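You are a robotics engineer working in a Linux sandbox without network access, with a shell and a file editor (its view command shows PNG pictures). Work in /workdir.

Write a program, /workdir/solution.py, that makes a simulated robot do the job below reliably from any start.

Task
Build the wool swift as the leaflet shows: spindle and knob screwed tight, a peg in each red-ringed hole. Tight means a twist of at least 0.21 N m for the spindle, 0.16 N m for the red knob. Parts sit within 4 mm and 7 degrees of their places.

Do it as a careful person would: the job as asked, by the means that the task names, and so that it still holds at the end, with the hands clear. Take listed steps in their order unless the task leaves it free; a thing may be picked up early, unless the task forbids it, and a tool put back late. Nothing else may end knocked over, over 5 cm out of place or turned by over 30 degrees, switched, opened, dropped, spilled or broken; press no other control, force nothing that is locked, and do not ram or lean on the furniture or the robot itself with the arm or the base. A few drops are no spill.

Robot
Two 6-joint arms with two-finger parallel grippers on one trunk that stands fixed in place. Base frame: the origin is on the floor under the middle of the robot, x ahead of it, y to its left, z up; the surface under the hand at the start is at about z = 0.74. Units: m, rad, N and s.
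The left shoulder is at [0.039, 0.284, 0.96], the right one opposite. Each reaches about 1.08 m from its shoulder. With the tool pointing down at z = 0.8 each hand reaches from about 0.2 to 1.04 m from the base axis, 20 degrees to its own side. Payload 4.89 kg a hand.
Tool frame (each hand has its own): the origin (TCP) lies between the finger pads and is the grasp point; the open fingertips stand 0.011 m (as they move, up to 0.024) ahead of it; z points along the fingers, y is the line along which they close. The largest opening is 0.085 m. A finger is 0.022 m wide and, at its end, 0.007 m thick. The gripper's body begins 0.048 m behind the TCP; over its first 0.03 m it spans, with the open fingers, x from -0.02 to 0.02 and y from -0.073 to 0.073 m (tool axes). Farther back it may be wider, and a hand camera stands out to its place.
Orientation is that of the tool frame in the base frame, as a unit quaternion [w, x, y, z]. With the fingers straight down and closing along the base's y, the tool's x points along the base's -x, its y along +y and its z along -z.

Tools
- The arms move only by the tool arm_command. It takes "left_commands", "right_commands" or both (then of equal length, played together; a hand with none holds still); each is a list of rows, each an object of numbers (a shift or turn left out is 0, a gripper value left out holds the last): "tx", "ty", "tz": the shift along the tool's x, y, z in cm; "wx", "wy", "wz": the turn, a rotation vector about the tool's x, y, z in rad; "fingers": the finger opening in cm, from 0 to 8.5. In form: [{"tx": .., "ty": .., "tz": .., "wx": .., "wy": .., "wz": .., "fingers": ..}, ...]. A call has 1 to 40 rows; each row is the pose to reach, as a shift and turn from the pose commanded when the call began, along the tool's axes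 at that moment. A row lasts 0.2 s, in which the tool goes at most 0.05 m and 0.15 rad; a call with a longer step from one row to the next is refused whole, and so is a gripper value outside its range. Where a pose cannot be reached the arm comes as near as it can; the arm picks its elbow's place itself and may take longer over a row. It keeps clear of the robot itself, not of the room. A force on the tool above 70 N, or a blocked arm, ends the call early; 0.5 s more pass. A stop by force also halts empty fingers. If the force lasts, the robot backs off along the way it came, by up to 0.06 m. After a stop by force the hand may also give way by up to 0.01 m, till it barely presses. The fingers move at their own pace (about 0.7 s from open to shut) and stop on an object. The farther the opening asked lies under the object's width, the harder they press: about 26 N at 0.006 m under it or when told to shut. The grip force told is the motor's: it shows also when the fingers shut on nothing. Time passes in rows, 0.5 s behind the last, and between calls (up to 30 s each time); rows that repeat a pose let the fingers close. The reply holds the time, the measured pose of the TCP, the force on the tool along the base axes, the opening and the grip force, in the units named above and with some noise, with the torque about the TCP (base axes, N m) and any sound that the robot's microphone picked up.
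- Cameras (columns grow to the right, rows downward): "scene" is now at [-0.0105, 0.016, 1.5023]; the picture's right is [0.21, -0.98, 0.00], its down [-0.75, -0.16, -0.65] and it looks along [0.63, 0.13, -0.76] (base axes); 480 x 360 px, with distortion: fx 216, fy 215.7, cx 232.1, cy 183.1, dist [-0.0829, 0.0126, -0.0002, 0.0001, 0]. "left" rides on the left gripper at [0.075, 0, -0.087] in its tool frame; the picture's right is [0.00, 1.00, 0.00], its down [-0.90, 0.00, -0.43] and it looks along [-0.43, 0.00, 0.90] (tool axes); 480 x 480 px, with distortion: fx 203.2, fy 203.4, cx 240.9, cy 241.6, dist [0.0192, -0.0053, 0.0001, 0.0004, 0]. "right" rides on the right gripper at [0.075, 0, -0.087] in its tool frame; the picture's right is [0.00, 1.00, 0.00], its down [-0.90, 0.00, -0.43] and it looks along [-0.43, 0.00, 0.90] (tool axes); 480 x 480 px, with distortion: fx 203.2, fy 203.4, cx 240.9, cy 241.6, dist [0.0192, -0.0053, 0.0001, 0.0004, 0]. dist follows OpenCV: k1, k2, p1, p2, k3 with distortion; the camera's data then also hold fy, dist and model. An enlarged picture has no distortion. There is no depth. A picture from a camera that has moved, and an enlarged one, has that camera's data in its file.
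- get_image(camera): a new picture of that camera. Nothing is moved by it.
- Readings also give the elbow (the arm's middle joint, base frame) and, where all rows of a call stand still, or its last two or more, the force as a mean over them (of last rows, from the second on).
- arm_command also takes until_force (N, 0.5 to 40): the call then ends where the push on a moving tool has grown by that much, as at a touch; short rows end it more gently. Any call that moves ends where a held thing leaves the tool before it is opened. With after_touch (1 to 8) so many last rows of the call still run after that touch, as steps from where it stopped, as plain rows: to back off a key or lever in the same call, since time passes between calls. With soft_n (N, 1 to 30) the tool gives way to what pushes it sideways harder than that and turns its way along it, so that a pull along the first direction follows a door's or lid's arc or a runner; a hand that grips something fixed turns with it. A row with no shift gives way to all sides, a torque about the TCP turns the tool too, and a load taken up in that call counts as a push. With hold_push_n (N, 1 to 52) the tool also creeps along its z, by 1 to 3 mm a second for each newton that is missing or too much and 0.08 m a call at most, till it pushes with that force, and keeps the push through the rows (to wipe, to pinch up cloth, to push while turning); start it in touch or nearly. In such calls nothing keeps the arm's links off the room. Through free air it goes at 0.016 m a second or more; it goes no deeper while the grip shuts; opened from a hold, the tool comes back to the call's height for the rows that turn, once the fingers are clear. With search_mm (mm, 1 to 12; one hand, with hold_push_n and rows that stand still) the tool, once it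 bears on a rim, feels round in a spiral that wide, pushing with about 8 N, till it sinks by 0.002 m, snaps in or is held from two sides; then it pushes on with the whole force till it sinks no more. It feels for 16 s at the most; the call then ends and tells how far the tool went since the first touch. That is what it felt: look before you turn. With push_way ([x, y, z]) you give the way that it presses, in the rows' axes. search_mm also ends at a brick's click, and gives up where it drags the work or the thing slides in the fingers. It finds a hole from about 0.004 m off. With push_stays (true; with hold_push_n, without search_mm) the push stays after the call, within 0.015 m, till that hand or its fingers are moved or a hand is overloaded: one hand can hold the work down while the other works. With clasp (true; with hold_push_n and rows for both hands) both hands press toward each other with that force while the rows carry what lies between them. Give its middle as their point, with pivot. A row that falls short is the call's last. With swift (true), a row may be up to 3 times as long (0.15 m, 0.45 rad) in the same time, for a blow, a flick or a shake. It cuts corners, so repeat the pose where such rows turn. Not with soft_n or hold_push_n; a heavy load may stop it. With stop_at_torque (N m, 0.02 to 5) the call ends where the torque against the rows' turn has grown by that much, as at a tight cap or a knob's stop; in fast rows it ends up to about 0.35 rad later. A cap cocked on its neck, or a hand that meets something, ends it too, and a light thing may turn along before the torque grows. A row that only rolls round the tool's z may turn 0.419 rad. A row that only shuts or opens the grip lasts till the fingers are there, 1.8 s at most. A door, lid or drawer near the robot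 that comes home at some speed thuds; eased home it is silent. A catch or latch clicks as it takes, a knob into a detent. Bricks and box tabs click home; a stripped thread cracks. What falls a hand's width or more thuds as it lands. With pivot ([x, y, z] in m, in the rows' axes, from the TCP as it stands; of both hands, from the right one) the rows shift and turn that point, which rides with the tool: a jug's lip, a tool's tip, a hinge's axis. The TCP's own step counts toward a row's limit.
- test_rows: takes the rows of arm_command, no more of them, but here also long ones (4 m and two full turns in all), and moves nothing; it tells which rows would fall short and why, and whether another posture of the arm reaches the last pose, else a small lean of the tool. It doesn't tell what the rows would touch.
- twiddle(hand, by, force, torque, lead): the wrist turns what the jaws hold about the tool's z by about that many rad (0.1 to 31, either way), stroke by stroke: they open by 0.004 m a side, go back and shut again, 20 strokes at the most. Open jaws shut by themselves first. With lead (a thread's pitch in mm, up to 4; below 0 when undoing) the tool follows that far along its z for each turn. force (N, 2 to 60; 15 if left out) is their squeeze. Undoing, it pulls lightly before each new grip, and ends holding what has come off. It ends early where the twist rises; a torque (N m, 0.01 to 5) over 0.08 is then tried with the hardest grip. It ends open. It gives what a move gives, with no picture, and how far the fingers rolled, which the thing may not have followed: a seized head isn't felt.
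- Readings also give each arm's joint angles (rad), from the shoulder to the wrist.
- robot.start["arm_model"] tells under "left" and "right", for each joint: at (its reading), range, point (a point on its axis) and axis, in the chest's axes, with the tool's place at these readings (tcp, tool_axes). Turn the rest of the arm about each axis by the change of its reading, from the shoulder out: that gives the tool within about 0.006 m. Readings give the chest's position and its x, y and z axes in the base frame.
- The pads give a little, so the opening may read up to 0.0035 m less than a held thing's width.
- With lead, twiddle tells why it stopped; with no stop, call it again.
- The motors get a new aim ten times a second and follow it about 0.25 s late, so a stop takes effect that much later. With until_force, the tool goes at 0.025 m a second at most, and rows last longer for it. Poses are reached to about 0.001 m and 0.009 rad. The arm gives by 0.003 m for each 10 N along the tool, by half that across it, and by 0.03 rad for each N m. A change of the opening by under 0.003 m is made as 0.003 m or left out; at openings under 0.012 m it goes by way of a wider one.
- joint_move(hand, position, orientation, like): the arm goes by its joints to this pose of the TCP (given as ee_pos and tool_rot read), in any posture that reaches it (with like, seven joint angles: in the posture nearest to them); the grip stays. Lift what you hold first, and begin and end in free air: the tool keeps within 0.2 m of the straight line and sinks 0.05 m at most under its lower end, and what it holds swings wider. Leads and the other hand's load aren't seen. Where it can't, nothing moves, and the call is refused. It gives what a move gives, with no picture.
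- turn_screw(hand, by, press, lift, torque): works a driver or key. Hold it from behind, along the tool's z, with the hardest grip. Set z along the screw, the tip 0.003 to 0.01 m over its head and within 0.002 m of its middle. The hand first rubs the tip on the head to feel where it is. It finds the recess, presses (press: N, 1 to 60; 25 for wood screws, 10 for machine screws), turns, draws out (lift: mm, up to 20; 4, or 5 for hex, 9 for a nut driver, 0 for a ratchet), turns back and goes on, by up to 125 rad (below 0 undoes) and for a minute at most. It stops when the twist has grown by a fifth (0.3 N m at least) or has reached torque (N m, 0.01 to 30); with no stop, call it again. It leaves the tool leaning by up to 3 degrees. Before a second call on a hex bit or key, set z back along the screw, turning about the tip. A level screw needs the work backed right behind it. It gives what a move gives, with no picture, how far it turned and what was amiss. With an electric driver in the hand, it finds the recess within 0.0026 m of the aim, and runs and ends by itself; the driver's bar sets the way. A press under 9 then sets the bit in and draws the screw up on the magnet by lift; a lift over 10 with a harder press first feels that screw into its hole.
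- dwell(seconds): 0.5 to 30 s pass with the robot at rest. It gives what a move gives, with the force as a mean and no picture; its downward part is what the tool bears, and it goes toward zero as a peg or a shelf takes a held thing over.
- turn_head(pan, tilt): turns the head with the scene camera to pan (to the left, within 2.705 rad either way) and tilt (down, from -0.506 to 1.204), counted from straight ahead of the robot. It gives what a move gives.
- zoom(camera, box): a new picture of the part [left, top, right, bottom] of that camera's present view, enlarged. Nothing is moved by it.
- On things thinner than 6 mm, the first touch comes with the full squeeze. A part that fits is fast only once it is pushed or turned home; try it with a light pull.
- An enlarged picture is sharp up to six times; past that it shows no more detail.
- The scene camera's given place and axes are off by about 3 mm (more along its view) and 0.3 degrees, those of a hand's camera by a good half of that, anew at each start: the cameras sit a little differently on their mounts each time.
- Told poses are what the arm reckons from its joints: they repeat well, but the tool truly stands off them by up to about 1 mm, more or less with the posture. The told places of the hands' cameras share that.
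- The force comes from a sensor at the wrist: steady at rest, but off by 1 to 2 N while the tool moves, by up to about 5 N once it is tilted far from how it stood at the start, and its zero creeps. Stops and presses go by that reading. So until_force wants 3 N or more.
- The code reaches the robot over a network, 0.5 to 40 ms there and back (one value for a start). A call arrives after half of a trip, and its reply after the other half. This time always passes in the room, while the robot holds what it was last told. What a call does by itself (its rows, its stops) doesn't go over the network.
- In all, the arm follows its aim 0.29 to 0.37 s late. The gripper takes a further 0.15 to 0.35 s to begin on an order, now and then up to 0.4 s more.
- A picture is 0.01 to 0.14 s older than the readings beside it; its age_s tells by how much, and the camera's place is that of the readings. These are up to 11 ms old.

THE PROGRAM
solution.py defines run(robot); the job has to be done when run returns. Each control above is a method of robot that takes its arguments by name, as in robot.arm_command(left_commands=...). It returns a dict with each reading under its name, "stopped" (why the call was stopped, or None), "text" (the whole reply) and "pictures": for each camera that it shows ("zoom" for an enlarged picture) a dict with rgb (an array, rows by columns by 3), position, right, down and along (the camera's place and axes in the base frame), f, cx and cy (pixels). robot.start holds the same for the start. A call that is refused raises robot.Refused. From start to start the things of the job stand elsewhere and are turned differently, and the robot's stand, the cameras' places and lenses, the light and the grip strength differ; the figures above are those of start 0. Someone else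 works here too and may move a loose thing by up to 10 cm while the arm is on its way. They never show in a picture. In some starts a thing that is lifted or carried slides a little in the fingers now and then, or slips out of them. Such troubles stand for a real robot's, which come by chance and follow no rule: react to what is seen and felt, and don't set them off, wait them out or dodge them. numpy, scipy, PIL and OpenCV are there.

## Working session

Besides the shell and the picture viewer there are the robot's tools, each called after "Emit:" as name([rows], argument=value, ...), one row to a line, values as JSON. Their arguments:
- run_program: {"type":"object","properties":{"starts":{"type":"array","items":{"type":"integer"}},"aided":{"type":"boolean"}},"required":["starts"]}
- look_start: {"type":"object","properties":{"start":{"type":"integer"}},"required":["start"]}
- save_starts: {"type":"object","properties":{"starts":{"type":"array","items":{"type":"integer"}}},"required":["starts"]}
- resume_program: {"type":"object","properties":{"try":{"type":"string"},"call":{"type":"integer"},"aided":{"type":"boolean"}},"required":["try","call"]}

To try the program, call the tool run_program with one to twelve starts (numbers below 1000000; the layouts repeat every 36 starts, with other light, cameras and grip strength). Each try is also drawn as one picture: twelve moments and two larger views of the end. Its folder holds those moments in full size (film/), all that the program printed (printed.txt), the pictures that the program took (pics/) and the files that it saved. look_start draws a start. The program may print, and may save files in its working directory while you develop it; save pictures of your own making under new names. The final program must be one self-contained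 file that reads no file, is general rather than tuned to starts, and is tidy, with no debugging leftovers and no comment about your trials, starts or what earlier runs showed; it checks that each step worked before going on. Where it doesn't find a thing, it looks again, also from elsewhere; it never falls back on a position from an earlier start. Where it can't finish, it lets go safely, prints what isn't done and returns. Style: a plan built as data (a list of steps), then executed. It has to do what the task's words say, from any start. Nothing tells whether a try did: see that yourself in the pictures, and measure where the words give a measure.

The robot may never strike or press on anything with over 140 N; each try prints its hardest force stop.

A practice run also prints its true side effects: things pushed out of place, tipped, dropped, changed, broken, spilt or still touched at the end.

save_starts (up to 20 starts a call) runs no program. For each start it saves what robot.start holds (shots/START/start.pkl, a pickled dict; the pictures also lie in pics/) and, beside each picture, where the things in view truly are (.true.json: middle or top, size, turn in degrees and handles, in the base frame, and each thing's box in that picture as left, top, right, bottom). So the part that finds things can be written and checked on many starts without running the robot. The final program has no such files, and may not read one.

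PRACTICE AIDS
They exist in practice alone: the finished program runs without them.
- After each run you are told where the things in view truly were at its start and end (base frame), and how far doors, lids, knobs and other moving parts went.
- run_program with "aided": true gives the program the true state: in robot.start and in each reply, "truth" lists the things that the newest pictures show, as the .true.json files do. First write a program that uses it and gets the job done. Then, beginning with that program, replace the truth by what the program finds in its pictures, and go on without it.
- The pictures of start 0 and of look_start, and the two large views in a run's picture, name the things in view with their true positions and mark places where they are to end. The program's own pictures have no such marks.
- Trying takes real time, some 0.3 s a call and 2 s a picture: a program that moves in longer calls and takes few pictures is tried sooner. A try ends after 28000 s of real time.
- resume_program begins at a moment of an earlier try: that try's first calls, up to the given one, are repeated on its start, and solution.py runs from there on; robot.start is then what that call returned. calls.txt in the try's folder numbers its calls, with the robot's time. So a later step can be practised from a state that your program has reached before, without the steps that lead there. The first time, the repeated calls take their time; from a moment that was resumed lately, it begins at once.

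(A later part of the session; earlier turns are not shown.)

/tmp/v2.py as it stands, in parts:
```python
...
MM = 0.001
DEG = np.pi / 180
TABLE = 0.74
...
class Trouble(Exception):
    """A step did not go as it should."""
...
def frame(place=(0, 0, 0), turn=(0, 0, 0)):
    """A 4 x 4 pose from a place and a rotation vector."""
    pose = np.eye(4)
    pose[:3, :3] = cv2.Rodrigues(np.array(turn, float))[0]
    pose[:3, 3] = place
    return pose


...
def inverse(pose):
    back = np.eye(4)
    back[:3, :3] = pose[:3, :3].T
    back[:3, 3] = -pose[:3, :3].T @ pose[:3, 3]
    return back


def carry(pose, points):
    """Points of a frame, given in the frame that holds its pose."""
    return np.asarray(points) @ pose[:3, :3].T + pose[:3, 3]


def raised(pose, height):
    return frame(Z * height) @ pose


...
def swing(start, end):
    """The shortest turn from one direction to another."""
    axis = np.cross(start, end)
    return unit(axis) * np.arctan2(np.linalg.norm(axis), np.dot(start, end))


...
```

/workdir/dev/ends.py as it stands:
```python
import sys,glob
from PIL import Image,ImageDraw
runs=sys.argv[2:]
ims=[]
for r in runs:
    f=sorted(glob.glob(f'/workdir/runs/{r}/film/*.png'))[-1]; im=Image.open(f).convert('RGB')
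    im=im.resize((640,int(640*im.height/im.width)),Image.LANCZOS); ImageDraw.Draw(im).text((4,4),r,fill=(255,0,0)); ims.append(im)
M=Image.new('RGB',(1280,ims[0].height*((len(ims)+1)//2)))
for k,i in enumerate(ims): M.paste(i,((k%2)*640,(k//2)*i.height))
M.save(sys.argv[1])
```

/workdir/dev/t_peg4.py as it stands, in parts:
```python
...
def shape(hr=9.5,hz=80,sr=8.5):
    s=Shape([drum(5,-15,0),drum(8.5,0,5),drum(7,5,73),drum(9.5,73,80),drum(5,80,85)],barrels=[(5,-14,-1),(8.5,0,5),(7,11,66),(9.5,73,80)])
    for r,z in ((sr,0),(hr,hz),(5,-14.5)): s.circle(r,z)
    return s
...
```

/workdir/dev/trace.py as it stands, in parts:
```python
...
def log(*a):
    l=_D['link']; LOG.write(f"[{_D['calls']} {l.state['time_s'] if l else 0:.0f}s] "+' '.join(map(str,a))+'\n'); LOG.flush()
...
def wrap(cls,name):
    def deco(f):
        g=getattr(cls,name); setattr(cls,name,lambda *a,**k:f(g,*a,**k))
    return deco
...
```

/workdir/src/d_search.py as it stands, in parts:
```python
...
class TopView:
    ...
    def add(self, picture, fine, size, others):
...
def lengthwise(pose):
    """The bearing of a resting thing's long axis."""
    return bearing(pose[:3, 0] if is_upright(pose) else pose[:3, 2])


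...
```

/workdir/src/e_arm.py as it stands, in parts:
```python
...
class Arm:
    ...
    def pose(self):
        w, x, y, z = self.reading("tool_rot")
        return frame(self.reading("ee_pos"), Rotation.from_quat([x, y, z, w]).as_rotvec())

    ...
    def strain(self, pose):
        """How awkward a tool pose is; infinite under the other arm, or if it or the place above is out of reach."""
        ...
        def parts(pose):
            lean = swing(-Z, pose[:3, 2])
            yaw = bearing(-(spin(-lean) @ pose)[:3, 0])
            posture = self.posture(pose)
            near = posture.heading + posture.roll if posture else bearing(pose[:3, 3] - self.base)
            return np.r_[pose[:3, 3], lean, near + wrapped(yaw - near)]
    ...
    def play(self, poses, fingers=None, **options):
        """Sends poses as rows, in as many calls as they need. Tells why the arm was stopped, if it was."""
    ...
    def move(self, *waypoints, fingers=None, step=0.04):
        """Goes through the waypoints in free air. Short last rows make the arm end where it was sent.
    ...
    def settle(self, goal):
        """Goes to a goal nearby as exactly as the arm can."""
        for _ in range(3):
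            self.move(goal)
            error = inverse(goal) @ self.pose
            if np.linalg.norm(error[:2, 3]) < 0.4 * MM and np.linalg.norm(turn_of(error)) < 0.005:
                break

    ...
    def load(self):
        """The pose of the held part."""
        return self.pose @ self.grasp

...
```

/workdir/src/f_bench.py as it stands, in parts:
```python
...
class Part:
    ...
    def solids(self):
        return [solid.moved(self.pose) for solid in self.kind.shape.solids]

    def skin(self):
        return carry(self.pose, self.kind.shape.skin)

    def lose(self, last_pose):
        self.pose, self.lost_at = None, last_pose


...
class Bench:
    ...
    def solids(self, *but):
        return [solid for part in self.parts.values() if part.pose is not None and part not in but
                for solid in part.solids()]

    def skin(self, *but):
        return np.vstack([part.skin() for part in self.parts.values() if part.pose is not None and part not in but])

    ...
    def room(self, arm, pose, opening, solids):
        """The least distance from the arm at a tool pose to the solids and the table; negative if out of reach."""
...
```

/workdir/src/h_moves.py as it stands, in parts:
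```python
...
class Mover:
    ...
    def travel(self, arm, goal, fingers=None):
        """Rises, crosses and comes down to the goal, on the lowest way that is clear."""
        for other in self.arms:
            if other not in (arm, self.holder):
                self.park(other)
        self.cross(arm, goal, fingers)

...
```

View /tmp/e.png

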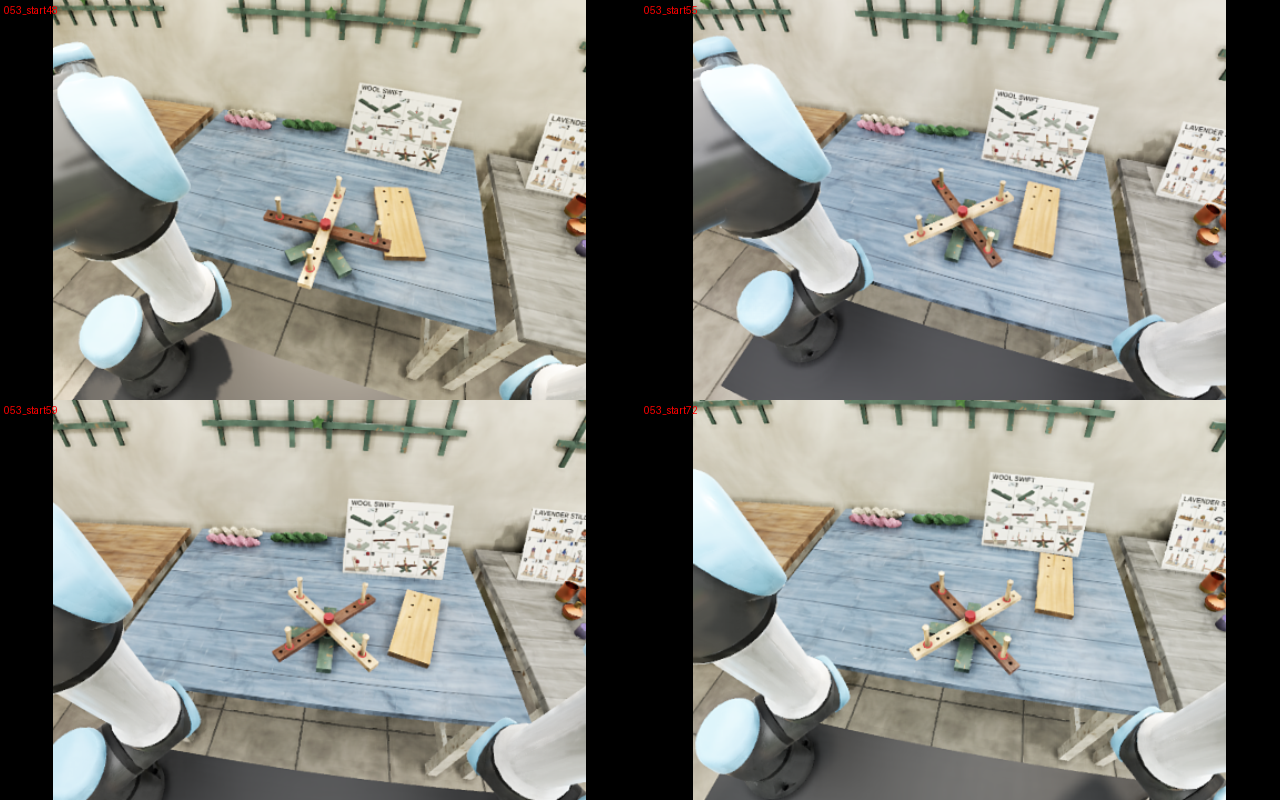

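Emit:
run_program(starts=[69,70,71,74,66,47])

```text
start 69: the program ran to its end; ended at 1029 s after 332 calls; force stops 0; side effects: none; picture: runs/054_start69/film.png
truly, at the start (base frame, m): lower foot middle [0.724, 0.481, 0.753], turned -9.0 degrees; upper foot middle [0.73, 0.033, 0.753], turned -11.0 degrees; wooden spacer middle [0.683, -0.139, 0.775], turned -93.0 degrees; bearing ring middle [0.656, -0.075, 0.768], turned -93.0 degrees; dark arm middle [0.835, 0.56, 0.749], turned 0.0 degrees; pale arm middle [0.707, 0.654, 0.749], turned 9.0 degrees; brass collar middle [0.603, -0.134, 0.768], turned -93.0 degrees; peg middle [0.866, -0.088, 0.798], turned -93.0 degrees; peg middle [0.862, -0.148, 0.798], turned -93.0 degrees; peg middle [0.811, -0.085, 0.798], turned -93.0 degrees; peg middle [0.807, -0.145, 0.798], turned -93.0 degrees; spindle middle [0.87, 0.247, 0.753], turned 67.0 degrees; red knob middle [0.747, -0.146, 0.776], turned -93.0 degrees; parts board middle [0.729, -0.11, 0.752], turned -93.0 degrees
truly, at the end (base frame, m): lower foot middle [0.53, 0.153, 0.753], turned 29.0 degrees; upper foot middle [0.53, 0.153, 0.753], turned -61.0 degrees; bearing ring middle [0.531, 0.153, 0.806], turned -114.0 degrees; dark arm middle [0.53, 0.153, 0.82], turned 74.0 degrees; pale arm middle [0.53, 0.153, 0.82], turned -15.0 degrees; brass collar middle [0.53, 0.153, 0.833], turned -76.0 degrees; peg middle [0.386, 0.193, 0.863], turned -55.0 degrees; peg middle [0.675, 0.113, 0.863], turned -66.0 degrees; peg middle [0.571, 0.297, 0.863], turned -61.0 degrees; peg middle [0.49, 0.009, 0.863], turned -62.0 degrees; spindle middle [0.53, 0.153, 0.798], turned 120.0 degrees; red knob middle [0.53, 0.153,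 0.852], turned -86.0 degrees; sieve plate middle [0.66, -0.78, 0.752], turned -90.0 degrees; lavender basket middle [0.72, -0.695, 0.775], turned -90.0 degrees
Done: find the parts.
Trouble: the lower foot is not seen where it was expected.
Looking for the lower foot.
Done: lay the lower foot, notch up.
Done: check the cameras.
Done: lay the upper foot across it.
Done: stand the spindle in the feet.
Done: screw the spindle tight.
Done: slide on the wooden spacer.
Done: slide on the bearing ring.
Done: slide on the dark arm, notch up.
Done: lay the pale arm across it.
Done: slide on the brass collar.
Done: set the red knob on the spindle.
Done: keep the arms off the feet's ends.
Done: screw the knob tight.
Done: set the arms between the feet.
Done: put in peg 1.
Done: put in peg 2.
Done: put in peg 3.
Done: put in peg 4.
Done: check the arms' angle.
Done: move the hands clear.

start 70: the program ran to its end; ended at 1070 s after 333 calls; force stops 0; side effects: none; picture: runs/054_start70/film.png
truly, at the start (base frame, m): lower foot middle [0.7, 0.212, 0.753], turned 69.0 degrees; upper foot middle [0.905, 0.3, 0.753], turned -125.0 degrees; wooden spacer middle [0.664, -0.095, 0.775], turned -90.0 degrees; bearing ring middle [0.634, -0.034, 0.768], turned -90.0 degrees; dark arm middle [0.768, 0.523, 0.749], turned 2.0 degrees; pale arm middle [0.765, 0.638, 0.749], turned 6.0 degrees; brass collar middle [0.584, -0.096, 0.768], turned -90.0 degrees; peg middle [0.844, -0.032, 0.798], turned -90.0 degrees; peg middle [0.844, -0.092, 0.798], turned -90.0 degrees; peg middle [0.789, -0.033, 0.798], turned -90.0 degrees; peg middle [0.789, -0.093, 0.798], turned -90.0 degrees; spindle middle [0.885, 0.1, 0.753], turned 93.0 degrees; red knob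 middle [0.729, -0.098, 0.776], turned -90.0 degrees; parts board middle [0.709, -0.063, 0.752], turned -90.0 degrees
truly, at the end (base frame, m): lower foot middle [0.501, 0.169, 0.753], turned 30.0 degrees; upper foot middle [0.502, 0.17, 0.753], turned 120.0 degrees; wooden spacer middle [0.502, 0.17, 0.791], turned -79.0 degrees; bearing ring middle [0.501, 0.169, 0.806], turned -98.0 degrees; dark arm middle [0.501, 0.169, 0.82], turned 74.0 degrees; pale arm middle [0.501, 0.169, 0.82], turned -15.0 degrees; brass collar middle [0.501, 0.169, 0.833], turned -70.0 degrees; peg middle [0.646, 0.13, 0.863], turned -90.0 degrees; peg middle [0.356, 0.209, 0.863], turned -30.0 degrees; peg middle [0.461, 0.025, 0.863], turned -106.0 degrees; peg middle [0.541, 0.314, 0.863], turned -47.0 degrees; spindle middle [0.501, 0.169, 0.798], turned 158.0 degrees; red knob middle [0.501, 0.169, 0.852], turned -103.0 degrees; sieve plate middle [0.61, -0.78, 0.752], turned -90.0 degrees; lavender basket middle [0.67, -0.695, 0.775], turned -90.0 degrees; spirit burner middle [0.615, -0.865, 0.762], turned -90.0 degrees
Done: find the parts.
Done: lay the lower foot, notch up.
Done: check the cameras.
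Done: lay the upper foot across it.
Done: stand the spindle in the feet.
Done: screw the spindle tight.
Done: slide on the wooden spacer.
Done: slide on the bearing ring.
Done: slide on the dark arm, notch up.
Done: lay the pale arm across it.
Done: slide on the brass collar.
Done: set the red knob on the spindle.
Done: keep the arms off the feet's ends.
Done: screw the knob tight.
Done: set the arms between the feet.
Done: put in peg 1.
Done: put in peg 2.
Done: put in peg 3.
Done: put in peg 4.
Done: check the arms' angle.
Done: move the hands clear.

start 71: the program ran to its end; ended at 1157 s after 354 calls; force stops 0; side effects: none; picture: runs/054_start71/film.png
truly, at the start (base frame, m): lower foot middle [0.777, 0.2, 0.753], turned 27.0 degrees; upper foot middle [0.96, 0.14, 0.753], turned 91.0 degrees; wooden spacer middle [0.739, -0.175, 0.775], turned -94.0 degrees; bearing ring middle [0.713, -0.111, 0.768], turned -94.0 degrees; dark arm middle [0.796, 0.43, 0.749], turned -2.0 degrees; pale arm middle [0.912, 0.567, 0.749], turned -170.0 degrees; brass collar middle [0.659, -0.17, 0.768], turned -94.0 degrees; peg middle [0.922, -0.124, 0.798], turned -94.0 degrees; peg middle [0.919, -0.184, 0.798], turned -94.0 degrees; peg middle [0.867, -0.121, 0.798], turned -94.0 degrees; peg middle [0.864, -0.181, 0.798], turned -94.0 degrees; spindle middle [0.899, -0.297, 0.753], turned 175.0 degrees; red knob middle [0.804, -0.182, 0.776], turned -94.0 degrees; parts board middle [0.786, -0.146, 0.752], turned -94.0 degrees
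truly, at the end (base frame, m): lower foot middle [0.608, 0.092, 0.753], turned -60.0 degrees; upper foot middle [0.608, 0.093, 0.753], turned 30.0 degrees; wooden spacer middle [0.608, 0.092, 0.791], turned -85.0 degrees; bearing ring middle [0.608, 0.092, 0.806], turned -84.0 degrees; dark arm middle [0.608, 0.092, 0.82], turned -16.0 degrees; pale arm middle [0.608, 0.092, 0.82], turned 74.0 degrees; brass collar middle [0.608, 0.092, 0.833], turned -58.0 degrees; peg middle [0.567, -0.052, 0.863], turned -91.0 degrees; peg middle [0.649, 0.236, 0.863], turned -69.0 degrees; peg middle [0.463, 0.133, 0.863], turned -60.0 degrees; peg middle [0.752, 0.051, 0.863], turned -61.0 degrees; spindle middle [0.608, 0.092, 0.798], turned 114.0 degrees; red knob middle [0.608, 0.092, 0.852], turned -86.0 degrees
Done: find the parts.
Done: lay the lower foot, notch up.
Done: check the cameras.
Done: lay the upper foot across it.
Trouble: the spindle is not seen where it was expected.
Looking for the spindle.
Done: stand the spindle in the feet.
Done: screw the spindle tight.
Done: slide on the wooden spacer.
Done: slide on the bearing ring.
Done: slide on the dark arm, notch up.
Done: lay the pale arm across it.
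Done: slide on the brass collar.
Done: set the red knob on the spindle.
Done: keep the arms off the feet's ends.
Done: screw the knob tight.
Done: set the arms between the feet.
Done: put in peg 1.
Done: put in peg 2.
Done: put in peg 3.
Done: put in peg 4.
Done: check the arms' angle.
Done: move the hands clear.

start 74: the program ran to its end; ended at 1083 s after 342 calls; force stops 0; side effects: none; picture: runs/054_start74/film.png
truly, at the start (base frame, m): lower foot middle [0.874, 0.146, 0.753], turned -99.0 degrees; upper foot middle [0.749, 0.161, 0.753], turned 106.0 degrees; wooden spacer middle [0.699, -0.274, 0.775], turned -96.0 degrees; bearing ring middle [0.676, -0.209, 0.768], turned -96.0 degrees; dark arm middle [0.692, 0.367, 0.749], turned 171.0 degrees; pale arm middle [0.821, 0.487, 0.749], turned -5.0 degrees; brass collar middle [0.62, -0.265, 0.768], turned -96.0 degrees; peg middle [0.885, -0.231, 0.798], turned -96.0 degrees; peg middle [0.879, -0.29, 0.798], turned -96.0 degrees; peg middle [0.83, -0.225, 0.798], turned -96.0 degrees; peg middle [0.824, -0.285, 0.798], turned -96.0 degrees; spindle middle [0.846, -0.09, 0.753], turned -24.0 degrees; red knob middle [0.764, -0.283, 0.776], turned -96.0 degrees; parts board middle [0.747, -0.247, 0.752], turned -96.0 degrees
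truly, at the end (base frame, m): lower foot middle [0.57, 0.068, 0.753], turned 89.0 degrees; upper foot middle [0.57, 0.068, 0.753], turned 179.0 degrees; wooden spacer middle [0.57, 0.068, 0.791], turned -85.0 degrees; bearing ring middle [0.57, 0.068, 0.806], turned -83.0 degrees; dark arm middle [0.57, 0.068, 0.82], turned 134.0 degrees; pale arm middle [0.57, 0.068, 0.82], turned 44.0 degrees; brass collar middle [0.57, 0.068, 0.833], turned -58.0 degrees; peg middle [0.462, -0.036, 0.863], turned -78.0 degrees; peg middle [0.678, 0.172, 0.863], turned -62.0 degrees; peg middle [0.465, 0.176, 0.863], turned -47.0 degrees; peg middle [0.674, -0.039, 0.863], turned -76.0 degrees; red knob middle [0.57, 0.068, 0.852], turned -86.0 degrees
Done: find the parts.
Done: lay the lower foot, notch up.
Done: check the cameras.
Done: lay the upper foot across it.
Done: stand the spindle in the feet.
Done: screw the spindle tight.
Done: slide on the wooden spacer.
Done: slide on the bearing ring.
Done: slide on the dark arm, notch up.
Done: lay the pale arm across it.
Done: slide on the brass collar.
Done: set the red knob on the spindle.
Done: keep the arms off the feet's ends.
Done: screw the knob tight.
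Done: set the arms between the feet.
Done: put in peg 1.
Done: put in peg 2.
Done: put in peg 3.
Done: put in peg 4.
Done: check the arms' angle.
Done: move the hands clear.

start 66: the program ran to its end; ended at 1193 s after 381 calls; force stops 0; side effects: none; picture: runs/054_start66/film.png
truly, at the start (base frame, m): lower foot middle [0.827, -0.041, 0.753], turned 41.0 degrees; upper foot middle [0.599, 0.088, 0.753], turned -55.0 degrees; wooden spacer middle [0.716, -0.296, 0.775], turned -89.0 degrees; bearing ring middle [0.685, -0.235, 0.768], turned -89.0 degrees; dark arm middle [0.656, 0.294, 0.749], turned -178.0 degrees; pale arm middle [0.764, 0.516, 0.749], turned -34.0 degrees; brass collar middle [0.636, -0.298, 0.768], turned -89.0 degrees; peg middle [0.895, -0.23, 0.798], turned -89.0 degrees; peg middle [0.896, -0.29, 0.798], turned -89.0 degrees; peg middle [0.84, -0.231, 0.798], turned -89.0 degrees; peg middle [0.841, -0.291, 0.798], turned -89.0 degrees; spindle middle [0.528, -0.335, 0.753], turned -129.0 degrees; red knob middle [0.782, -0.298, 0.776], turned -89.0 degrees
truly, at the end (base frame, m): lower foot middle [0.531, 0.015, 0.753], turned 119.0 degrees; upper foot middle [0.531, 0.015, 0.753], turned 29.0 degrees; wooden spacer middle [0.531, 0.015, 0.791], turned -71.0 degrees; bearing ring middle [0.531, 0.015, 0.806], turned -83.0 degrees; dark arm middle [0.531, 0.015, 0.82], turned 164.0 degrees; pale arm middle [0.531, 0.015, 0.82], turned 74.0 degrees; brass collar middle [0.531, 0.015, 0.833], turned -62.0 degrees; peg middle [0.571, 0.159, 0.863], turned -60.0 degrees; peg middle [0.491, -0.13, 0.863], turned -64.0 degrees; peg middle [0.676, -0.025, 0.863], turned -76.0 degrees; peg middle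 [0.386, 0.055, 0.863], turned -48.0 degrees; spindle middle [0.531, 0.015, 0.798], turned -158.0 degrees; red knob middle [0.531, 0.015, 0.852], turned -71.0 degrees
Done: find the parts.
Trouble: the right arm was stopped on its way: stopped in row 7 (right hand): the held thing left the tool; the commanded pose is now the measured one.
Looking for the lower foot.
Done: lay the lower foot, notch up.
Done: check the cameras.
Done: lay the upper foot across it.
Done: stand the spindle in the feet.
Done: screw the spindle tight.
Done: slide on the wooden spacer.
Done: slide on the bearing ring.
Done: slide on the dark arm, notch up.
Done: lay the pale arm across it.
Done: slide on the brass collar.
Done: set the red knob on the spindle.
Done: keep the arms off the feet's ends.
Done: screw the knob tight.
Done: set the arms between the feet.
Done: put in peg 1.
Done: put in peg 2.
Done: put in peg 3.
Done: put in peg 4.
Done: check the arms' angle.
Done: move the hands clear.

start 47: the program ran to its end; ended at 1049 s after 335 calls; force stops 0; side effects: none; picture: runs/054_start47/film.png
truly, at the start (base frame, m): lower foot middle [0.632, 0.093, 0.753], turned 119.0 degrees; upper foot middle [0.791, -0.132, 0.753], turned 2.0 degrees; wooden spacer middle [0.634, -0.293, 0.775], turned -90.0 degrees; bearing ring middle [0.603, -0.231, 0.768], turned -90.0 degrees; dark arm middle [0.817, 0.286, 0.749], turned -10.0 degrees; pale arm middle [0.75, 0.479, 0.749], turned -30.0 degrees; brass collar middle [0.554, -0.294, 0.768], turned -90.0 degrees; peg middle [0.813, -0.23, 0.798], turned -90.0 degrees; peg middle [0.814, -0.29, 0.798], turned -90.0 degrees; peg middle [0.758, -0.23, 0.798], turned -90.0 degrees; peg middle [0.759, -0.29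, 0.798], turned -90.0 degrees; spindle middle [0.788, 0.034, 0.753], turned -148.0 degrees; red knob middle [0.699, -0.296, 0.776], turned -90.0 degrees; parts board middle [0.678, -0.261, 0.752], turned -90.0 degrees
truly, at the end (base frame, m): lower foot middle [0.545, 0.029, 0.753], turned 178.0 degrees; upper foot middle [0.545, 0.029, 0.753], turned 89.0 degrees; wooden spacer middle [0.545, 0.029, 0.791], turned -100.0 degrees; bearing ring middle [0.545, 0.03, 0.806], turned -87.0 degrees; dark arm middle [0.545, 0.029, 0.82], turned 44.0 degrees; pale arm middle [0.546, 0.029, 0.82], turned -47.0 degrees; brass collar middle [0.546, 0.029, 0.833], turned -62.0 degrees; peg middle [0.443, 0.138, 0.864], turned -61.0 degrees; peg middle [0.649, -0.08, 0.863], turned -76.0 degrees; peg middle [0.653, 0.133, 0.863], turned -76.0 degrees; peg middle [0.437, -0.075, 0.863], turned -61.0 degrees; spindle middle [0.545, 0.029, 0.798], turned 143.0 degrees; red knob middle [0.545, 0.029, 0.852], turned -103.0 degrees; lavender basket middle [0.67, -0.845, 0.775], turned -90.0 degrees
Done: find the parts.
Done: lay the lower foot, notch up.
Done: check the cameras.
Done: lay the upper foot across it.
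Done: stand the spindle in the feet.
Done: screw the spindle tight.
Done: slide on the wooden spacer.
Done: slide on the bearing ring.
Done: slide on the dark arm, notch up.
Done: lay the pale arm across it.
Done: slide on the brass collar.
Done: set the red knob on the spindle.
Done: keep the arms off the feet's ends.
Done: screw the knob tight.
Done: set the arms between the feet.
Done: put in peg 1.
Done: put in peg 2.
Done: put in peg 3.
Done: put in peg 4.
Done: check the arms' angle.
Done: move the hands clear.
```

```bash
cd /workdir && python3 dev/ends.py /tmp/e.png 054_start69 054_start70 054_start71 054_start74 054_start66 054_start47; cat runs/054_start66/printed.txt | tail -5; ls runs/054_start66
```

```text
Done: put in peg 2.
Done: put in peg 3.
Done: put in peg 4.
Done: check the arms' angle.
Done: move the hands clear.
calls.txt
film
film.png
pics
printed.txt
solution.py
```

View /tmp/e.png

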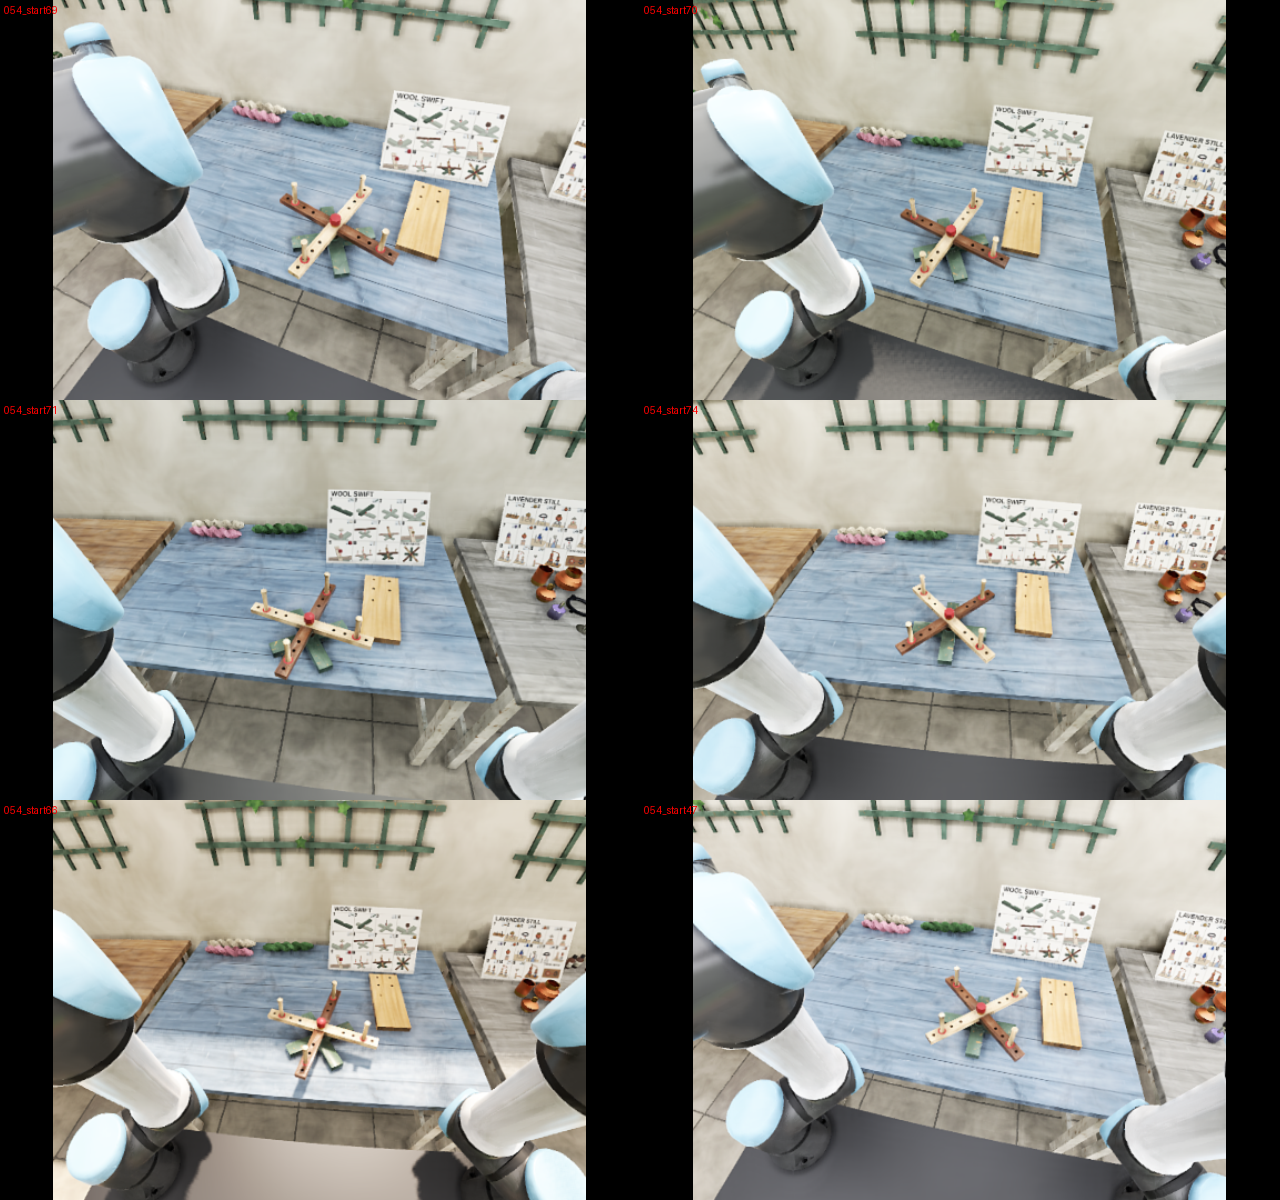

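```bash
cd /workdir && cat dev/drop.py dev/resume.sh dev/mk.sh dev/mkstate.py dev/lg.sh dev/ls.sh; cat dev/dbg.py
```

```text
# ---- development: provoked drops
import random
DROPPED=set(); ONLY=globals().get('ONLY'); SEED=globals().get('SEED',0); SHARE=globals().get('SHARE',(0.05,0.8)); KEEP=globals().get('KEEP',())
@wrap(Arm,'move')
def _(g,s,*w,**k):
    if s.held and len(w)>1 and s.held.name not in DROPPED and (not ONLY or s.held.name in ONLY) and gap(s.pose,w[-1])>0.08:
        name=s.held.name; DROPPED.add(name)
        if name in KEEP:
            g(s,*w,**k); log('KEEP',name); raise Trouble('TEST')
        share=random.Random(f"{SEED}{name}{_D['start']['left_ee_pos']}").uniform(*SHARE)
        poses=[]
        for a,b in itertools.pairwise([s.aim,*w]): poses+=s.leg(a,b,0.04)
        n=int(len(poses)*share); poses=poses[:n+4]
        if n>12: s.play(poses[:n-8]); poses=poses[n-8:]; n=8
        rows=[]
        for i,pose in enumerate(poses):
            c=inverse(s.aim)@pose; rows.append(dict(zip(ROW_KEYS,np.r_[c[:3,3]*100,turn_of(c)].tolist())))
            if i>=n: rows[-1]['fingers']=100*s.width+0.8
        s.link.call('arm_command',**{f'{s.side}_commands':rows}); s.lose_aim(); s.play([s.aim],fingers=0)
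        log('DROP',name,f'{share:.2f}',np.round(s.load[:3,3],3)); b=_D['b']
        pickle.dump(dict(parts={n:(None if p is s.held else p.pose,p.built) for n,p in b.bench.parts.items()},lost={n:(s.load if p is s.held else p.lost_at) for n,p in b.bench.parts.items() if p is s.held or p.pose is None},front=b.bench.edges,corr=[x.correction for x in b.arms],start=_D['start'],calls=_D['calls'],words=_D['words']),open(f"state{_D['calls']}.pkl",'wb'))
        raise Trouble('TEST')
    return g(s,*w,**k)
#!/bin/bash
# resume.sh "RUN:CALLS RUN:CALLS" [extra files]
cd /workdir; list="$1"; shift
python3 - $list > /tmp/resume_state.py <<'P'
import sys,pickle,zlib,base64,glob,numpy as np
out=[]
for a in sys.argv[1:]:
    run,c=a.split(':'); d=glob.glob(f'/workdir/runs/{run}')[0]
    st=pickle.load(open(f'{d}/state{c}.pkl','rb'))
    st['start']['pictures']={k:{**v,'rgb':np.zeros_like(v['rgb'])} for k,v in st['start']['pictures'].items()}
    t=[float(l.split()[1]) for l in open(f'{d}/calls.txt') if l.split()[0]==c]
    out.append((t[0],st))
print("import zlib,base64\nRESUMES=pickle.loads(zlib.decompress(base64.b64decode(%r)))"%base64.b64encode(zlib.compress(pickle.dumps(out))))
P
dev/mk.sh /tmp/resume_state.py "$@"
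#!/bin/bash
cd /workdir; cat src/*.py dev/trace.py "$@" > solution.py; python3 -c "import ast;ast.parse(open('solution.py').read())"
# mkstate.py RUN START CALL "last Done words" lostpart x y z  : a resume state for a clean run
exec(open('/workdir/dev/t_lean.py').read().split("if __name__")[0])
run,start,call,words,lost=sys.argv[1:6]; at=np.array(list(map(float,sys.argv[6:9]))); site=np.array(list(map(float,sys.argv[9:11])))
def pic2(n):
    P,tool=pic(run,n,0.085); Q=Picture(data_of(run,n),None,P.hand); Q.tool=tool; return Q
Z_=sorted(int(f.split('/')[-1][:3]) for f in glob.glob(f'/workdir/runs/{run}/pics/*_zoom.json'))
b=Bench(); print(b.read_survey([pic2(n) for n in Z_[:8]]),b.edges)
P={n:pic2(n) for n in Z_[8:24]}
cal=[n for n in P if abs(P[n].tool[2,3]-0.838)<0.004 and np.linalg.norm(P[n].tool[:2,3]-site)<0.01][:8]; print(cal)
foot=b['lower foot']
fits=[refit([P[n] for n in cal[:4]],foot.kind,frame((*site,TABLE),Z*y*DEG)@foot.kind.rests[0],10) for y in range(0,180,5)]
foot.pose=max(fits,key=lambda e:e[0])[1]; foot.built=True; print(foot.pose[:3,3],lengthwise(foot.pose)/DEG)
st=pickle.load(open(f'/workdir/shots/{start}/start.pkl','rb'))
corr={}
for group in (cal[:4],cal[4:]):
    side=json.load(open(f'/workdir/runs/{run}/pics/{group[0]:03d}_zoom.json')).get('camera') or ('left' if not corr and sys.argv[11]=='l' or 'right' in corr else 'right')
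    corr[side]=mount_correction([P[n] for n in group],foot.kind.shape,foot.pose,b.solids(foot)); print(side,mm(corr[side][:3,3]))
for s in PLAN:
    if s.skill is Builder.fit:
        name,seat=s.arguments; b[name].pose=b[seat.on].pose@frame(np.array(seat.place)*MM,Z*seat.yaw*DEG); b[name].built=True
    if s.words==words: break
st['pictures']={k:{**v,'rgb':np.zeros_like(v['rgb'])} for k,v in st['pictures'].items() if k!='scene'}
pickle.dump(dict(parts={n:(None if n==lost else p.pose,p.built) for n,p in b.parts.items()},lost={lost:frame(at)},front=b.edges,corr=[corr['left'],corr['right']],start=st,calls=int(call),words=f'Done: {words}.'),open(f'/workdir/runs/{run}/state{call}.pkl','wb'))
#!/bin/bash
# lg.sh RUNGLOB [pattern]
for f in /workdir/runs/$1/log.txt; do echo "== $f"; grep -v "of its own" $f | grep -E "${2:-Trouble|Looking|MOVED|STOP|TEXT|tighten|CRASH|Not done| NO }" | cut -c1-${3:-200}; done
#!/bin/bash
cd /workdir; d=$(ls -d runs/${1:-*} | tail -1); echo $d
grep -E "DROP|KEEP|>>|spot|roll|loose|MOVED|STOP|NONE|VIA|CRASH|Error" $d/log.txt | grep -v "Trouble: TEST" | cut -c1-${2:-150} | head -${3:-70}


import pickle
np.set_printoptions(precision=4,suppress=True,linewidth=200)
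def show(arm,tag=''):
    s=arm.link.state
    print(f"{tag:10s} t={s['time_s']:.0f} p={np.round(arm.pose[:3,3]*1000,1)} F={np.round(arm.reading('contact_force'),1)} T={np.round(arm.reading('torque'),3)} w={arm.opening*1000:.1f} g={arm.reading('grasp_force')} stop={s.get('stopped')}")
def tru(link,name):
    return [t for t in link.state['truth'] if t['name']==name]
def look_at(arm,point,r=0.06):
    return arm.picture_of(np.array(point)+np.array(list(itertools.product((-r,r),(-r,r),(0,)))))
```

```bash
cd /workdir && cat dev/trace.py | cut -c1-220
```

```text
# ---- development tracing
import pickle,traceback,time
np.set_printoptions(precision=4,suppress=True,linewidth=200)
LOG=open('log.txt','w'); T0=time.time(); _D={'n':0,'link':None,'calls':0,'b':None}
def log(*a):
    l=_D['link']; LOG.write(f"[{_D['calls']} {l.state['time_s'] if l else 0:.0f}s] "+' '.join(map(str,a))+'\n'); LOG.flush()
def print(*a): log('>>',*a)
def mm(v): return '('+' '.join(f'{x*1000:.1f}' for x in np.atleast_1d(v))+')'
def dg(v): return '('+' '.join(f'{x/DEG:.1f}' for x in np.atleast_1d(v))+')'
TN={'spacer':'wooden spacer','collar':'brass collar','knob':'red knob'}
def terr(part,pose=None):
    pose=part.pose if pose is None else pose
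    T=[t for t in _D['link'].state.get('truth') or [] if t['name']==TN.get(part.name,part.name.split(' ')[0] if part.kind is PEG else part.name)]
    if not T or pose is None: return ''
    c=carry(pose,Z*(0.025 if part.kind is SPINDLE else 0.0345 if part.kind is PEG else 0))
    t=min(T,key=lambda t:np.linalg.norm(c-t['centre']))
    return 'err'+mm(c-t['centre'])+(f" yaw{wrapped(bearing(pose[:3,0])-t['yaw']*DEG,np.pi)/DEG:.1f}" if not part.kind.is_round else '')+(f" tilt{t['tilt']}" if t['tilt'] else '')
def wrap(cls,name):
    def deco(f):
        g=getattr(cls,name); setattr(cls,name,lambda *a,**k:f(g,*a,**k))
    return deco
@wrap(Link,'call')
def _(g,s,control,**k):
    _D['link']=s; r=g(s,control,**k); _D['calls']+=1
    if r.get('stopped') and 'changed by as much' not in r['stopped']: log('  STOP',control,r['stopped'][:150])
    for line in r['text'].split('\n'):
        if line.strip() and 'of its own' not in line and not line.startswith(('time_s','left_','right_','chest','head pan','stopped','fingers rolled','strokes','right joints','left joints')) and line[:25] not in _D.setde
    if control=='twiddle': log('  twiddle',round(k['by'],1),r['text'].split('head pan')[1][22:].replace('\n',' | ')[:200],'z',r['right_ee_pos'][2])
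    return r
@wrap(Arm,'zoom')
def _(g,s,box):
    p=g(s,box); _D['n']+=1; p.n=_D['n']
    pickle.dump(dict(n=len([f for f in _D.setdefault('z',[])]),told=p.told,pose=p.pose,focal=p.focal,centre=p.centre,rgb=cv2.imencode('.png',s.link.state['pictures']['zoom']['rgb'])[1],tool=s.pose,opening=s.opening,side=
_match=match; LAST=[]
def match(pictures,bodies,others,centre,wide,fine):
    f=_match(pictures,bodies,others,centre,wide,fine); f.dims=wide; LAST.append((f,bodies,others,centre)); return f
def overlay(picture,tag):
    if not hasattr(picture,'ov'):
        picture.ov=np.ascontiguousarray(cv2.resize((np.clip(picture.rgb,0,1)*255).astype(np.uint8),None,fx=1.5,fy=1.5,interpolation=cv2.INTER_CUBIC)[:,:,::-1]); picture.fn=f"ov{picture.n:03d}.jpg"; picture.ty=0
    f,bodies,others,centre=max(LAST,key=lambda e:e[0].support)
    v=EdgeProfiles(picture,[(s,f.motion@p) for s,p in bodies],others,MM)
    if len(v.points):
        off,tr=v.nearest(0.3*MM)
        for px,t in zip(v.pixels,tr): cv2.circle(picture.ov,tuple(np.rint(((px+0.5)*1.5-0.5)*8).astype(int).tolist()),10,(0,255,0) if t>0.25 else (0,0,255),-1,cv2.LINE_AA,3)
    picture.ty+=18; cv2.putText(picture.ov,f'{tag} {f.support:.2f}',(4,picture.ty+10),0,0.55,(255,0,255),2); cv2.imwrite(picture.fn,picture.ov,[1,85]); return picture.fn[:-4]
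@wrap(Mover,'track')
def _(g,s,picture,parts,centre,*a,**k):
    LAST.clear(); r=g(s,picture,parts,centre,*a,**k); f=best_of(e[0] for e in LAST)
    log('  track',overlay(picture,parts[0].name),parts[0].name,'OK' if r else 'NO',f'{f.support:.2f}/{f.strokes}',mm(carry(f.motion,centre)-centre),dg(turn_of(f.motion)[2]),terr(parts[0]),'' if r else f'colour {colour_sh
@wrap(Mover,'check_grasp')
def _(g,s,arm,picture):
    LAST.clear(); before=arm.grasp
    try: g(s,arm,picture)
    finally: log('  grasp',overlay(picture,'held'),arm.held.name,*[f'{e[0].support:.2f}/{e[0].strokes}' for e in LAST],mm((arm.grasp-before)[:3,3]),dg(turn_of(arm.grasp@inverse(before))),terr(arm.held,arm.load))
@wrap(Arm,'feel')
def _(g,s,*w,**k):
    r=g(s,*w,**k); log('  feel',s.side[0],k.get('force',4),'hit' if r else 'free',mm((s.pose-w[-1])[:3,3]),'F',np.round(s.reading('contact_force')).astype(int)); return r
@wrap(Arm,'settle')
def _(g,s,goal):
    c=_D['calls']; g(s,goal); e=inverse(goal)@s.pose
    if _D['calls']-c>1: log('  settle',_D['calls']-c,mm(e[:3,3]),dg(turn_of(e)))
@wrap(Arm,'shut_on')
def _(g,s,*a):
    try: g(s,*a)
    finally: log('  shut',s.side[0],mm(s.opening),s.reading('grasp_force'))
def yaws(): return ' '.join(f"{t['name']}:{t['yaw']:.0f}/{t['centre'][2]}" for t in _D['link'].state.get('truth') or [] if t['name'] in('spindle','red knob','lower foot','dark arm'))
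FELT=[]
@wrap(Arm,'moment')
def _(g,s,c):
    r=g(s,c); FELT.append(r-s.rest_moment); return r
@wrap(Handler,'tighten')
def _(g,s,*a):
    FELT.clear(); y=yaws(); r=g(s,*a); log('  tighten',r,f'zero {s.right.rest_moment:.2f}',' '.join(f'{x*100:.0f}' for x in FELT),'|',y,'->',yaws()); return r
@wrap(Bench,'shift')
def _(g,s,part,moved):
    d=carry(moved,part.pose[:3,3])-part.pose[:3,3]
    if np.linalg.norm(d)>0.012: log('  MOVED',part.name,mm(d),dg(turn_of(moved)[2]))
    g(s,part,moved)
@wrap(Planner,'plan')
def _(g,s,part,*a):
    m=g(s,part,*a)
    if m is None: log('  plan NONE',part.name,np.round(part.pose[:3,3],3)); return m
    log('  plan',part.name,f"{m.arm.side[0]} w{m.width*1000:.0f}/{m.opening*1000:.0f} lean{angle_between(m.tool[:3,2],-Z)/DEG:.0f} yaw{bearing(-m.tool[:3,0])/DEG:.0f}",np.round(part.pose[:3,3],3),'' if m.is_last else f'V
@wrap(Planner,'dragging')
def _(g,s,part):
    r=g(s,part); log('  roll',part.name,r[0].side,f'lean{angle_between(r[1][:3,2],-Z)/DEG:.0f} tip',mm(carry(r[1],Z*tip_reach(0))-part.pose[:3,3]),'stroke',mm(r[2]),np.round(part.pose[:3,3],3),terr(part)); return r
@wrap(Bench,'spot')
def _(g,s,pictures,part,lifts=(0,),near=None):
    t=time.process_time(); r=g(s,pictures,part,lifts,near)
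    if len(lifts)>1: log('  spot',part.name,f'p{pictures[0].n}-{pictures[-1].n} {time.process_time()-t:.0f}s',*[f'{np.round(p[:3,3],3)} {terr(part,p)};' for p in r[:2]],'' if r else [(t['centre'],t['tilt']) for t in _D['
    return r
@wrap(Mover,'sees')
def _(g,s,arm,part,*a):
    r=g(s,arm,part,*a)
    if LAST and len(getattr(LAST[-1][0],'dims',[]))>4: log('  loose',part.name,r,f'{LAST[-1][0].support:.2f}',f'tilt {angle_between(part.pose[:3,2],Z)/DEG:.0f}',terr(part))
    return r
_mc=mount_correction
def mount_correction(*a):
    c=_mc(*a); log('  mount',mm(c[:3,3]),np.round(turn_of(c)/DEG,2)); return c
@wrap(Handler,'__init__')
def _(g,s,robot):
    R=min(RESUMES,key=lambda e:abs(e[0]-robot.start['time_s']))[1] if globals().get('RESUMES') else None
    if R:
        now=dict(robot.start); first=R['start']
        class Old: start=first
        g(s,Old); s.link.robot=robot; s.link.state.update(now); [x.lose_aim() for x in s.arms]; _D['calls']=R['calls']; s.bench.edges=R['front'] if isinstance(R['front'],tuple) else (R['front'],-0.45,0.8); _D['start']=fi
        for n,(p,built) in R['parts'].items(): s.bench[n].pose,s.bench[n].built=p,built
        for n,p in R.get('lost',{}).items(): s.bench[n].lose(p)
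        _D['words']=R['words']
        for x,c in zip(s.arms,R['corr']): x.correction=c
        PLAN[:]=[p for i,p in enumerate(PLAN) if (not s.bench[p.arguments[0]].built if p.in_any_order else i>[f'Done: {p.words}.' for p in PLAN].index(R['words']))]
    else:
        g(s,robot); st={k:v for k,v in robot.start.items() if k!='truth'}
        st['pictures']={k:{**{kk:vv for kk,vv in v.items() if kk!='truth'},'rgb':np.zeros_like(v['rgb'])} for k,v in st['pictures'].items() if k!='scene'}; _D['start']=st
    _D['b']=s
    if globals().get('UNTIL'): del PLAN[[UNTIL in p.words for p in PLAN].index(True)+1:]
_print=print
def print(*a):
    _print(*a,f'(wall {time.time()-T0:.0f} cpu {time.process_time():.0f})' if str(a[0]).startswith('Done') else ''); b=_D['b']
    if b and str(a[0]).startswith('Done'):
        _D['words']=a[0]
        pickle.dump(dict(parts={n:(p.pose,p.built) for n,p in b.bench.parts.items()},front=b.bench.edges,corr=[x.correction for x in b.arms],start=_D['start'],calls=_D['calls'],words=a[0]),open(f"state{_D['calls']}.pkl",
_run=run
def run(robot):
    try: _run(robot)
    except Exception:
        log('CRASH','\n'.join(l for l in traceback.format_exc().split('\n') if 'lambda' not in l and '^^' not in l and 'File' not in l)[-700:])
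    import builtins; LL=open('log.txt').read().strip().split('\n'); builtins.print(sum('>> Trouble' in l for l in LL),'troubles;',LL[-1][:160])
@wrap(Planner,'swinging')
def _(g,s,*a):
    r=g(s,*a); log('  swing (roll)',r[0].side,dg(r[2])); return r
```

```bash
cd /workdir && cat > dev/corner.py <<'EOF'

# ---- development: leave parts in the feet's inner corner
PUT=set(); CORNER=globals().get('CORNER',('spacer','bearing ring','collar','knob','peg 1')); CGAP=globals().get('CGAP',2)
@wrap(Builder,'fit')
def _(g,s,name,seat):
    if name in CORNER and name not in PUT and s.bench['pale arm'].built:
        s.swing(lengthwise(s.bench['lower foot'].pose))
    return g(s,name,seat)
@wrap(Handler,'insert')
def _(g,s,arm,seat,goal):
    part=arm.held
    if part.name not in CORNER or part.name in PUT: return g(s,arm,seat,goal)
    PUT.add(part.name); foot=s.bench['lower foot'].pose; R=max(x.half[0] for x in part.kind.shape.solids); others=s.bench.solids(part)
    low=part.kind.shape.skin[:,2].min(); best=None
    for h in range(2,90,4):
        for sx,sy,yaw in itertools.product((1,-1),(1,-1),range(0,360,15)):
            p=carry(foot,np.array([sx,sy,0])*((22.5+CGAP)*MM+R)); pose=frame((p[0],p[1],TABLE+h*MM-low),Z*yaw*DEG); tool=pose@inverse(arm.grasp)
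            if np.isfinite(arm.strain(tool)) and all(s.bench.room(arm,raised(tool,u),arm.opening+0.008,others)>2*MM for u in (0,0.015,0.03,0.05,0.08)) and (best is None or arm.strain(tool)<best[0]): best=(arm.strain(tool),tool,h)
        if best: break
    tool=best[1]; s.travel(arm,raised(tool,0.08)); arm.settle(tool); arm.play([arm.aim],fingers=arm.opening+0.008)
    log('DROP',part.name,'from',best[2],np.round(arm.load[:3,3],3)); part.lose(arm.load); arm.held=None; arm.open_to=0.0
    arm.move(raised(tool,0.09)); b=_D['b']
    pickle.dump(dict(parts={n:(p.pose,p.built) for n,p in b.bench.parts.items()},lost={n:p.lost_at for n,p in b.bench.parts.items() if p.pose is None},front=b.bench.edges,corr=[x.correction for x in b.arms],start=_D['start'],calls=_D['calls'],words=_D['words']),open(f"state{_D['calls']}.pkl",'wb'))
    raise Trouble('TEST')
EOF
dev/mk.sh dev/corner.py
```

```text
(no output)
```

Emit:
run_program(starts=[22,25], aided=true)

```text
start 22: the program ran to its end; ended at 932 s after 323 calls; force stops 0; side effects: swift collar is still touched; picture: runs/055_start22/film.png
truly, at the start (base frame, m): lower foot middle [0.907, 0.356, 0.753], turned 125.0 degrees; upper foot middle [0.768, 0.169, 0.753], turned 87.0 degrees; wooden spacer middle [0.76, -0.162, 0.775], turned -90.0 degrees; bearing ring middle [0.73, -0.1, 0.768], turned -90.0 degrees; dark arm middle [0.81, 0.532, 0.749], turned 0.0 degrees; pale arm middle [0.809, 0.653, 0.749], turned -164.0 degrees; brass collar middle [0.68, -0.162, 0.768], turned -90.0 degrees; peg middle [0.94, -0.1, 0.798], turned -90.0 degrees; peg middle [0.94, -0.16, 0.798], turned -90.0 degrees; peg middle [0.885, -0.1, 0.798], turned -90.0 degrees; peg middle [0.885, -0.16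, 0.798], turned -90.0 degrees; spindle middle [0.662, -0.245, 0.753], turned -99.0 degrees; red knob middle [0.825, -0.165, 0.776], turned -90.0 degrees
truly, at the end (base frame, m): lower foot middle [0.529, 0.094, 0.753], turned -136.0 degrees; upper foot middle [0.529, 0.094, 0.753], turned -46.0 degrees; wooden spacer middle [0.528, 0.094, 0.791], turned -90.0 degrees; bearing ring middle [0.529, 0.094, 0.806], turned -106.0 degrees; dark arm middle [0.529, 0.094, 0.82], turned -90.0 degrees; pale arm middle [0.529, 0.094, 0.82], turned -180.0 degrees; brass collar middle [0.68, -0.161, 0.804], turned -90.0 degrees; peg middle [0.94, -0.1, 0.798], turned -90.0 degrees; peg middle [0.94, -0.16, 0.798], turned -90.0 degrees; peg middle [0.885, -0.1, 0.798], turned -90.0 degrees; peg middle [0.885, -0.16, 0.798], turned -90.0 degrees; spindle middle [0.529, 0.094, 0.798], turned 104.0 degrees; red knob middle [0.825, -0.165, 0.776], turned -90.0 degrees; parts board middle [0.805, -0.13, 0.752], turned -90.0 degrees; leaflet middle [1.086, -0.139, 0.873], turned -90.0 degrees
3 troubles; TypeError: 'NoneType' object is not subscriptable

start 25: the program ran to its end; ended at 976 s after 396 calls; force stops 0; side effects: swift collar is still touched; picture: runs/055_start25/film.png
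truly, at the start (base frame, m): lower foot middle [0.754, 0.216, 0.753], turned 175.0 degrees; upper foot middle [0.731, 0.001, 0.753], turned -88.0 degrees; wooden spacer middle [0.585, -0.289, 0.775], turned -95.0 degrees; bearing ring middle [0.56, -0.224, 0.768], turned -95.0 degrees; dark arm middle [0.759, 0.391, 0.749], turned -4.0 degrees; pale arm middle [0.694, 0.497, 0.749], turned -8.0 degrees; brass collar middle [0.505, -0.281, 0.768], turned -95.0 degrees; peg middle [0.769, -0.243, 0.798], turned -95.0 degrees; peg middle [0.764, -0.303, 0.798], turned -95.0 degrees; peg middle [0.715, -0.238, 0.798], turned -95.0 degrees; peg middle [0.709, -0.298, 0.798], turned -95.0 degrees; spindle middle [0.839, 0.073, 0.753], turned -152.0 degrees; red knob middle [0.649, -0.297, 0.776], turned -95.0 degrees; parts board middle [0.632, -0.261, 0.752], turned -95.0 degrees
truly, at the end (base frame, m): lower foot middle [0.522, 0.049, 0.753], turned 179.0 degrees; upper foot middle [0.522, 0.049, 0.753], turned 90.0 degrees; dark arm middle [0.522, 0.049, 0.82], turned 45.0 degrees; pale arm middle [0.523, 0.049, 0.82], turned -45.0 degrees; brass collar middle [0.505, -0.281, 0.801], turned -90.0 degrees; peg middle [0.769, -0.243, 0.798], turned -95.0 degrees; peg middle [0.764, -0.303, 0.798], turned -95.0 degrees; peg middle [0.715, -0.238, 0.798], turned -95.0 degrees; peg middle [0.709, -0.298, 0.798], turned -95.0 degrees; spindle middle [0.522, 0.049, 0.798], turned 155.0 degrees; red knob middle [0.649, -0.297, 0.776], turned -95.0 degrees; parts board middle [0.632, -0.261, 0.752], turned -95.0 degrees
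4 troubles; TypeError: 'NoneType' object is not subscriptable
```

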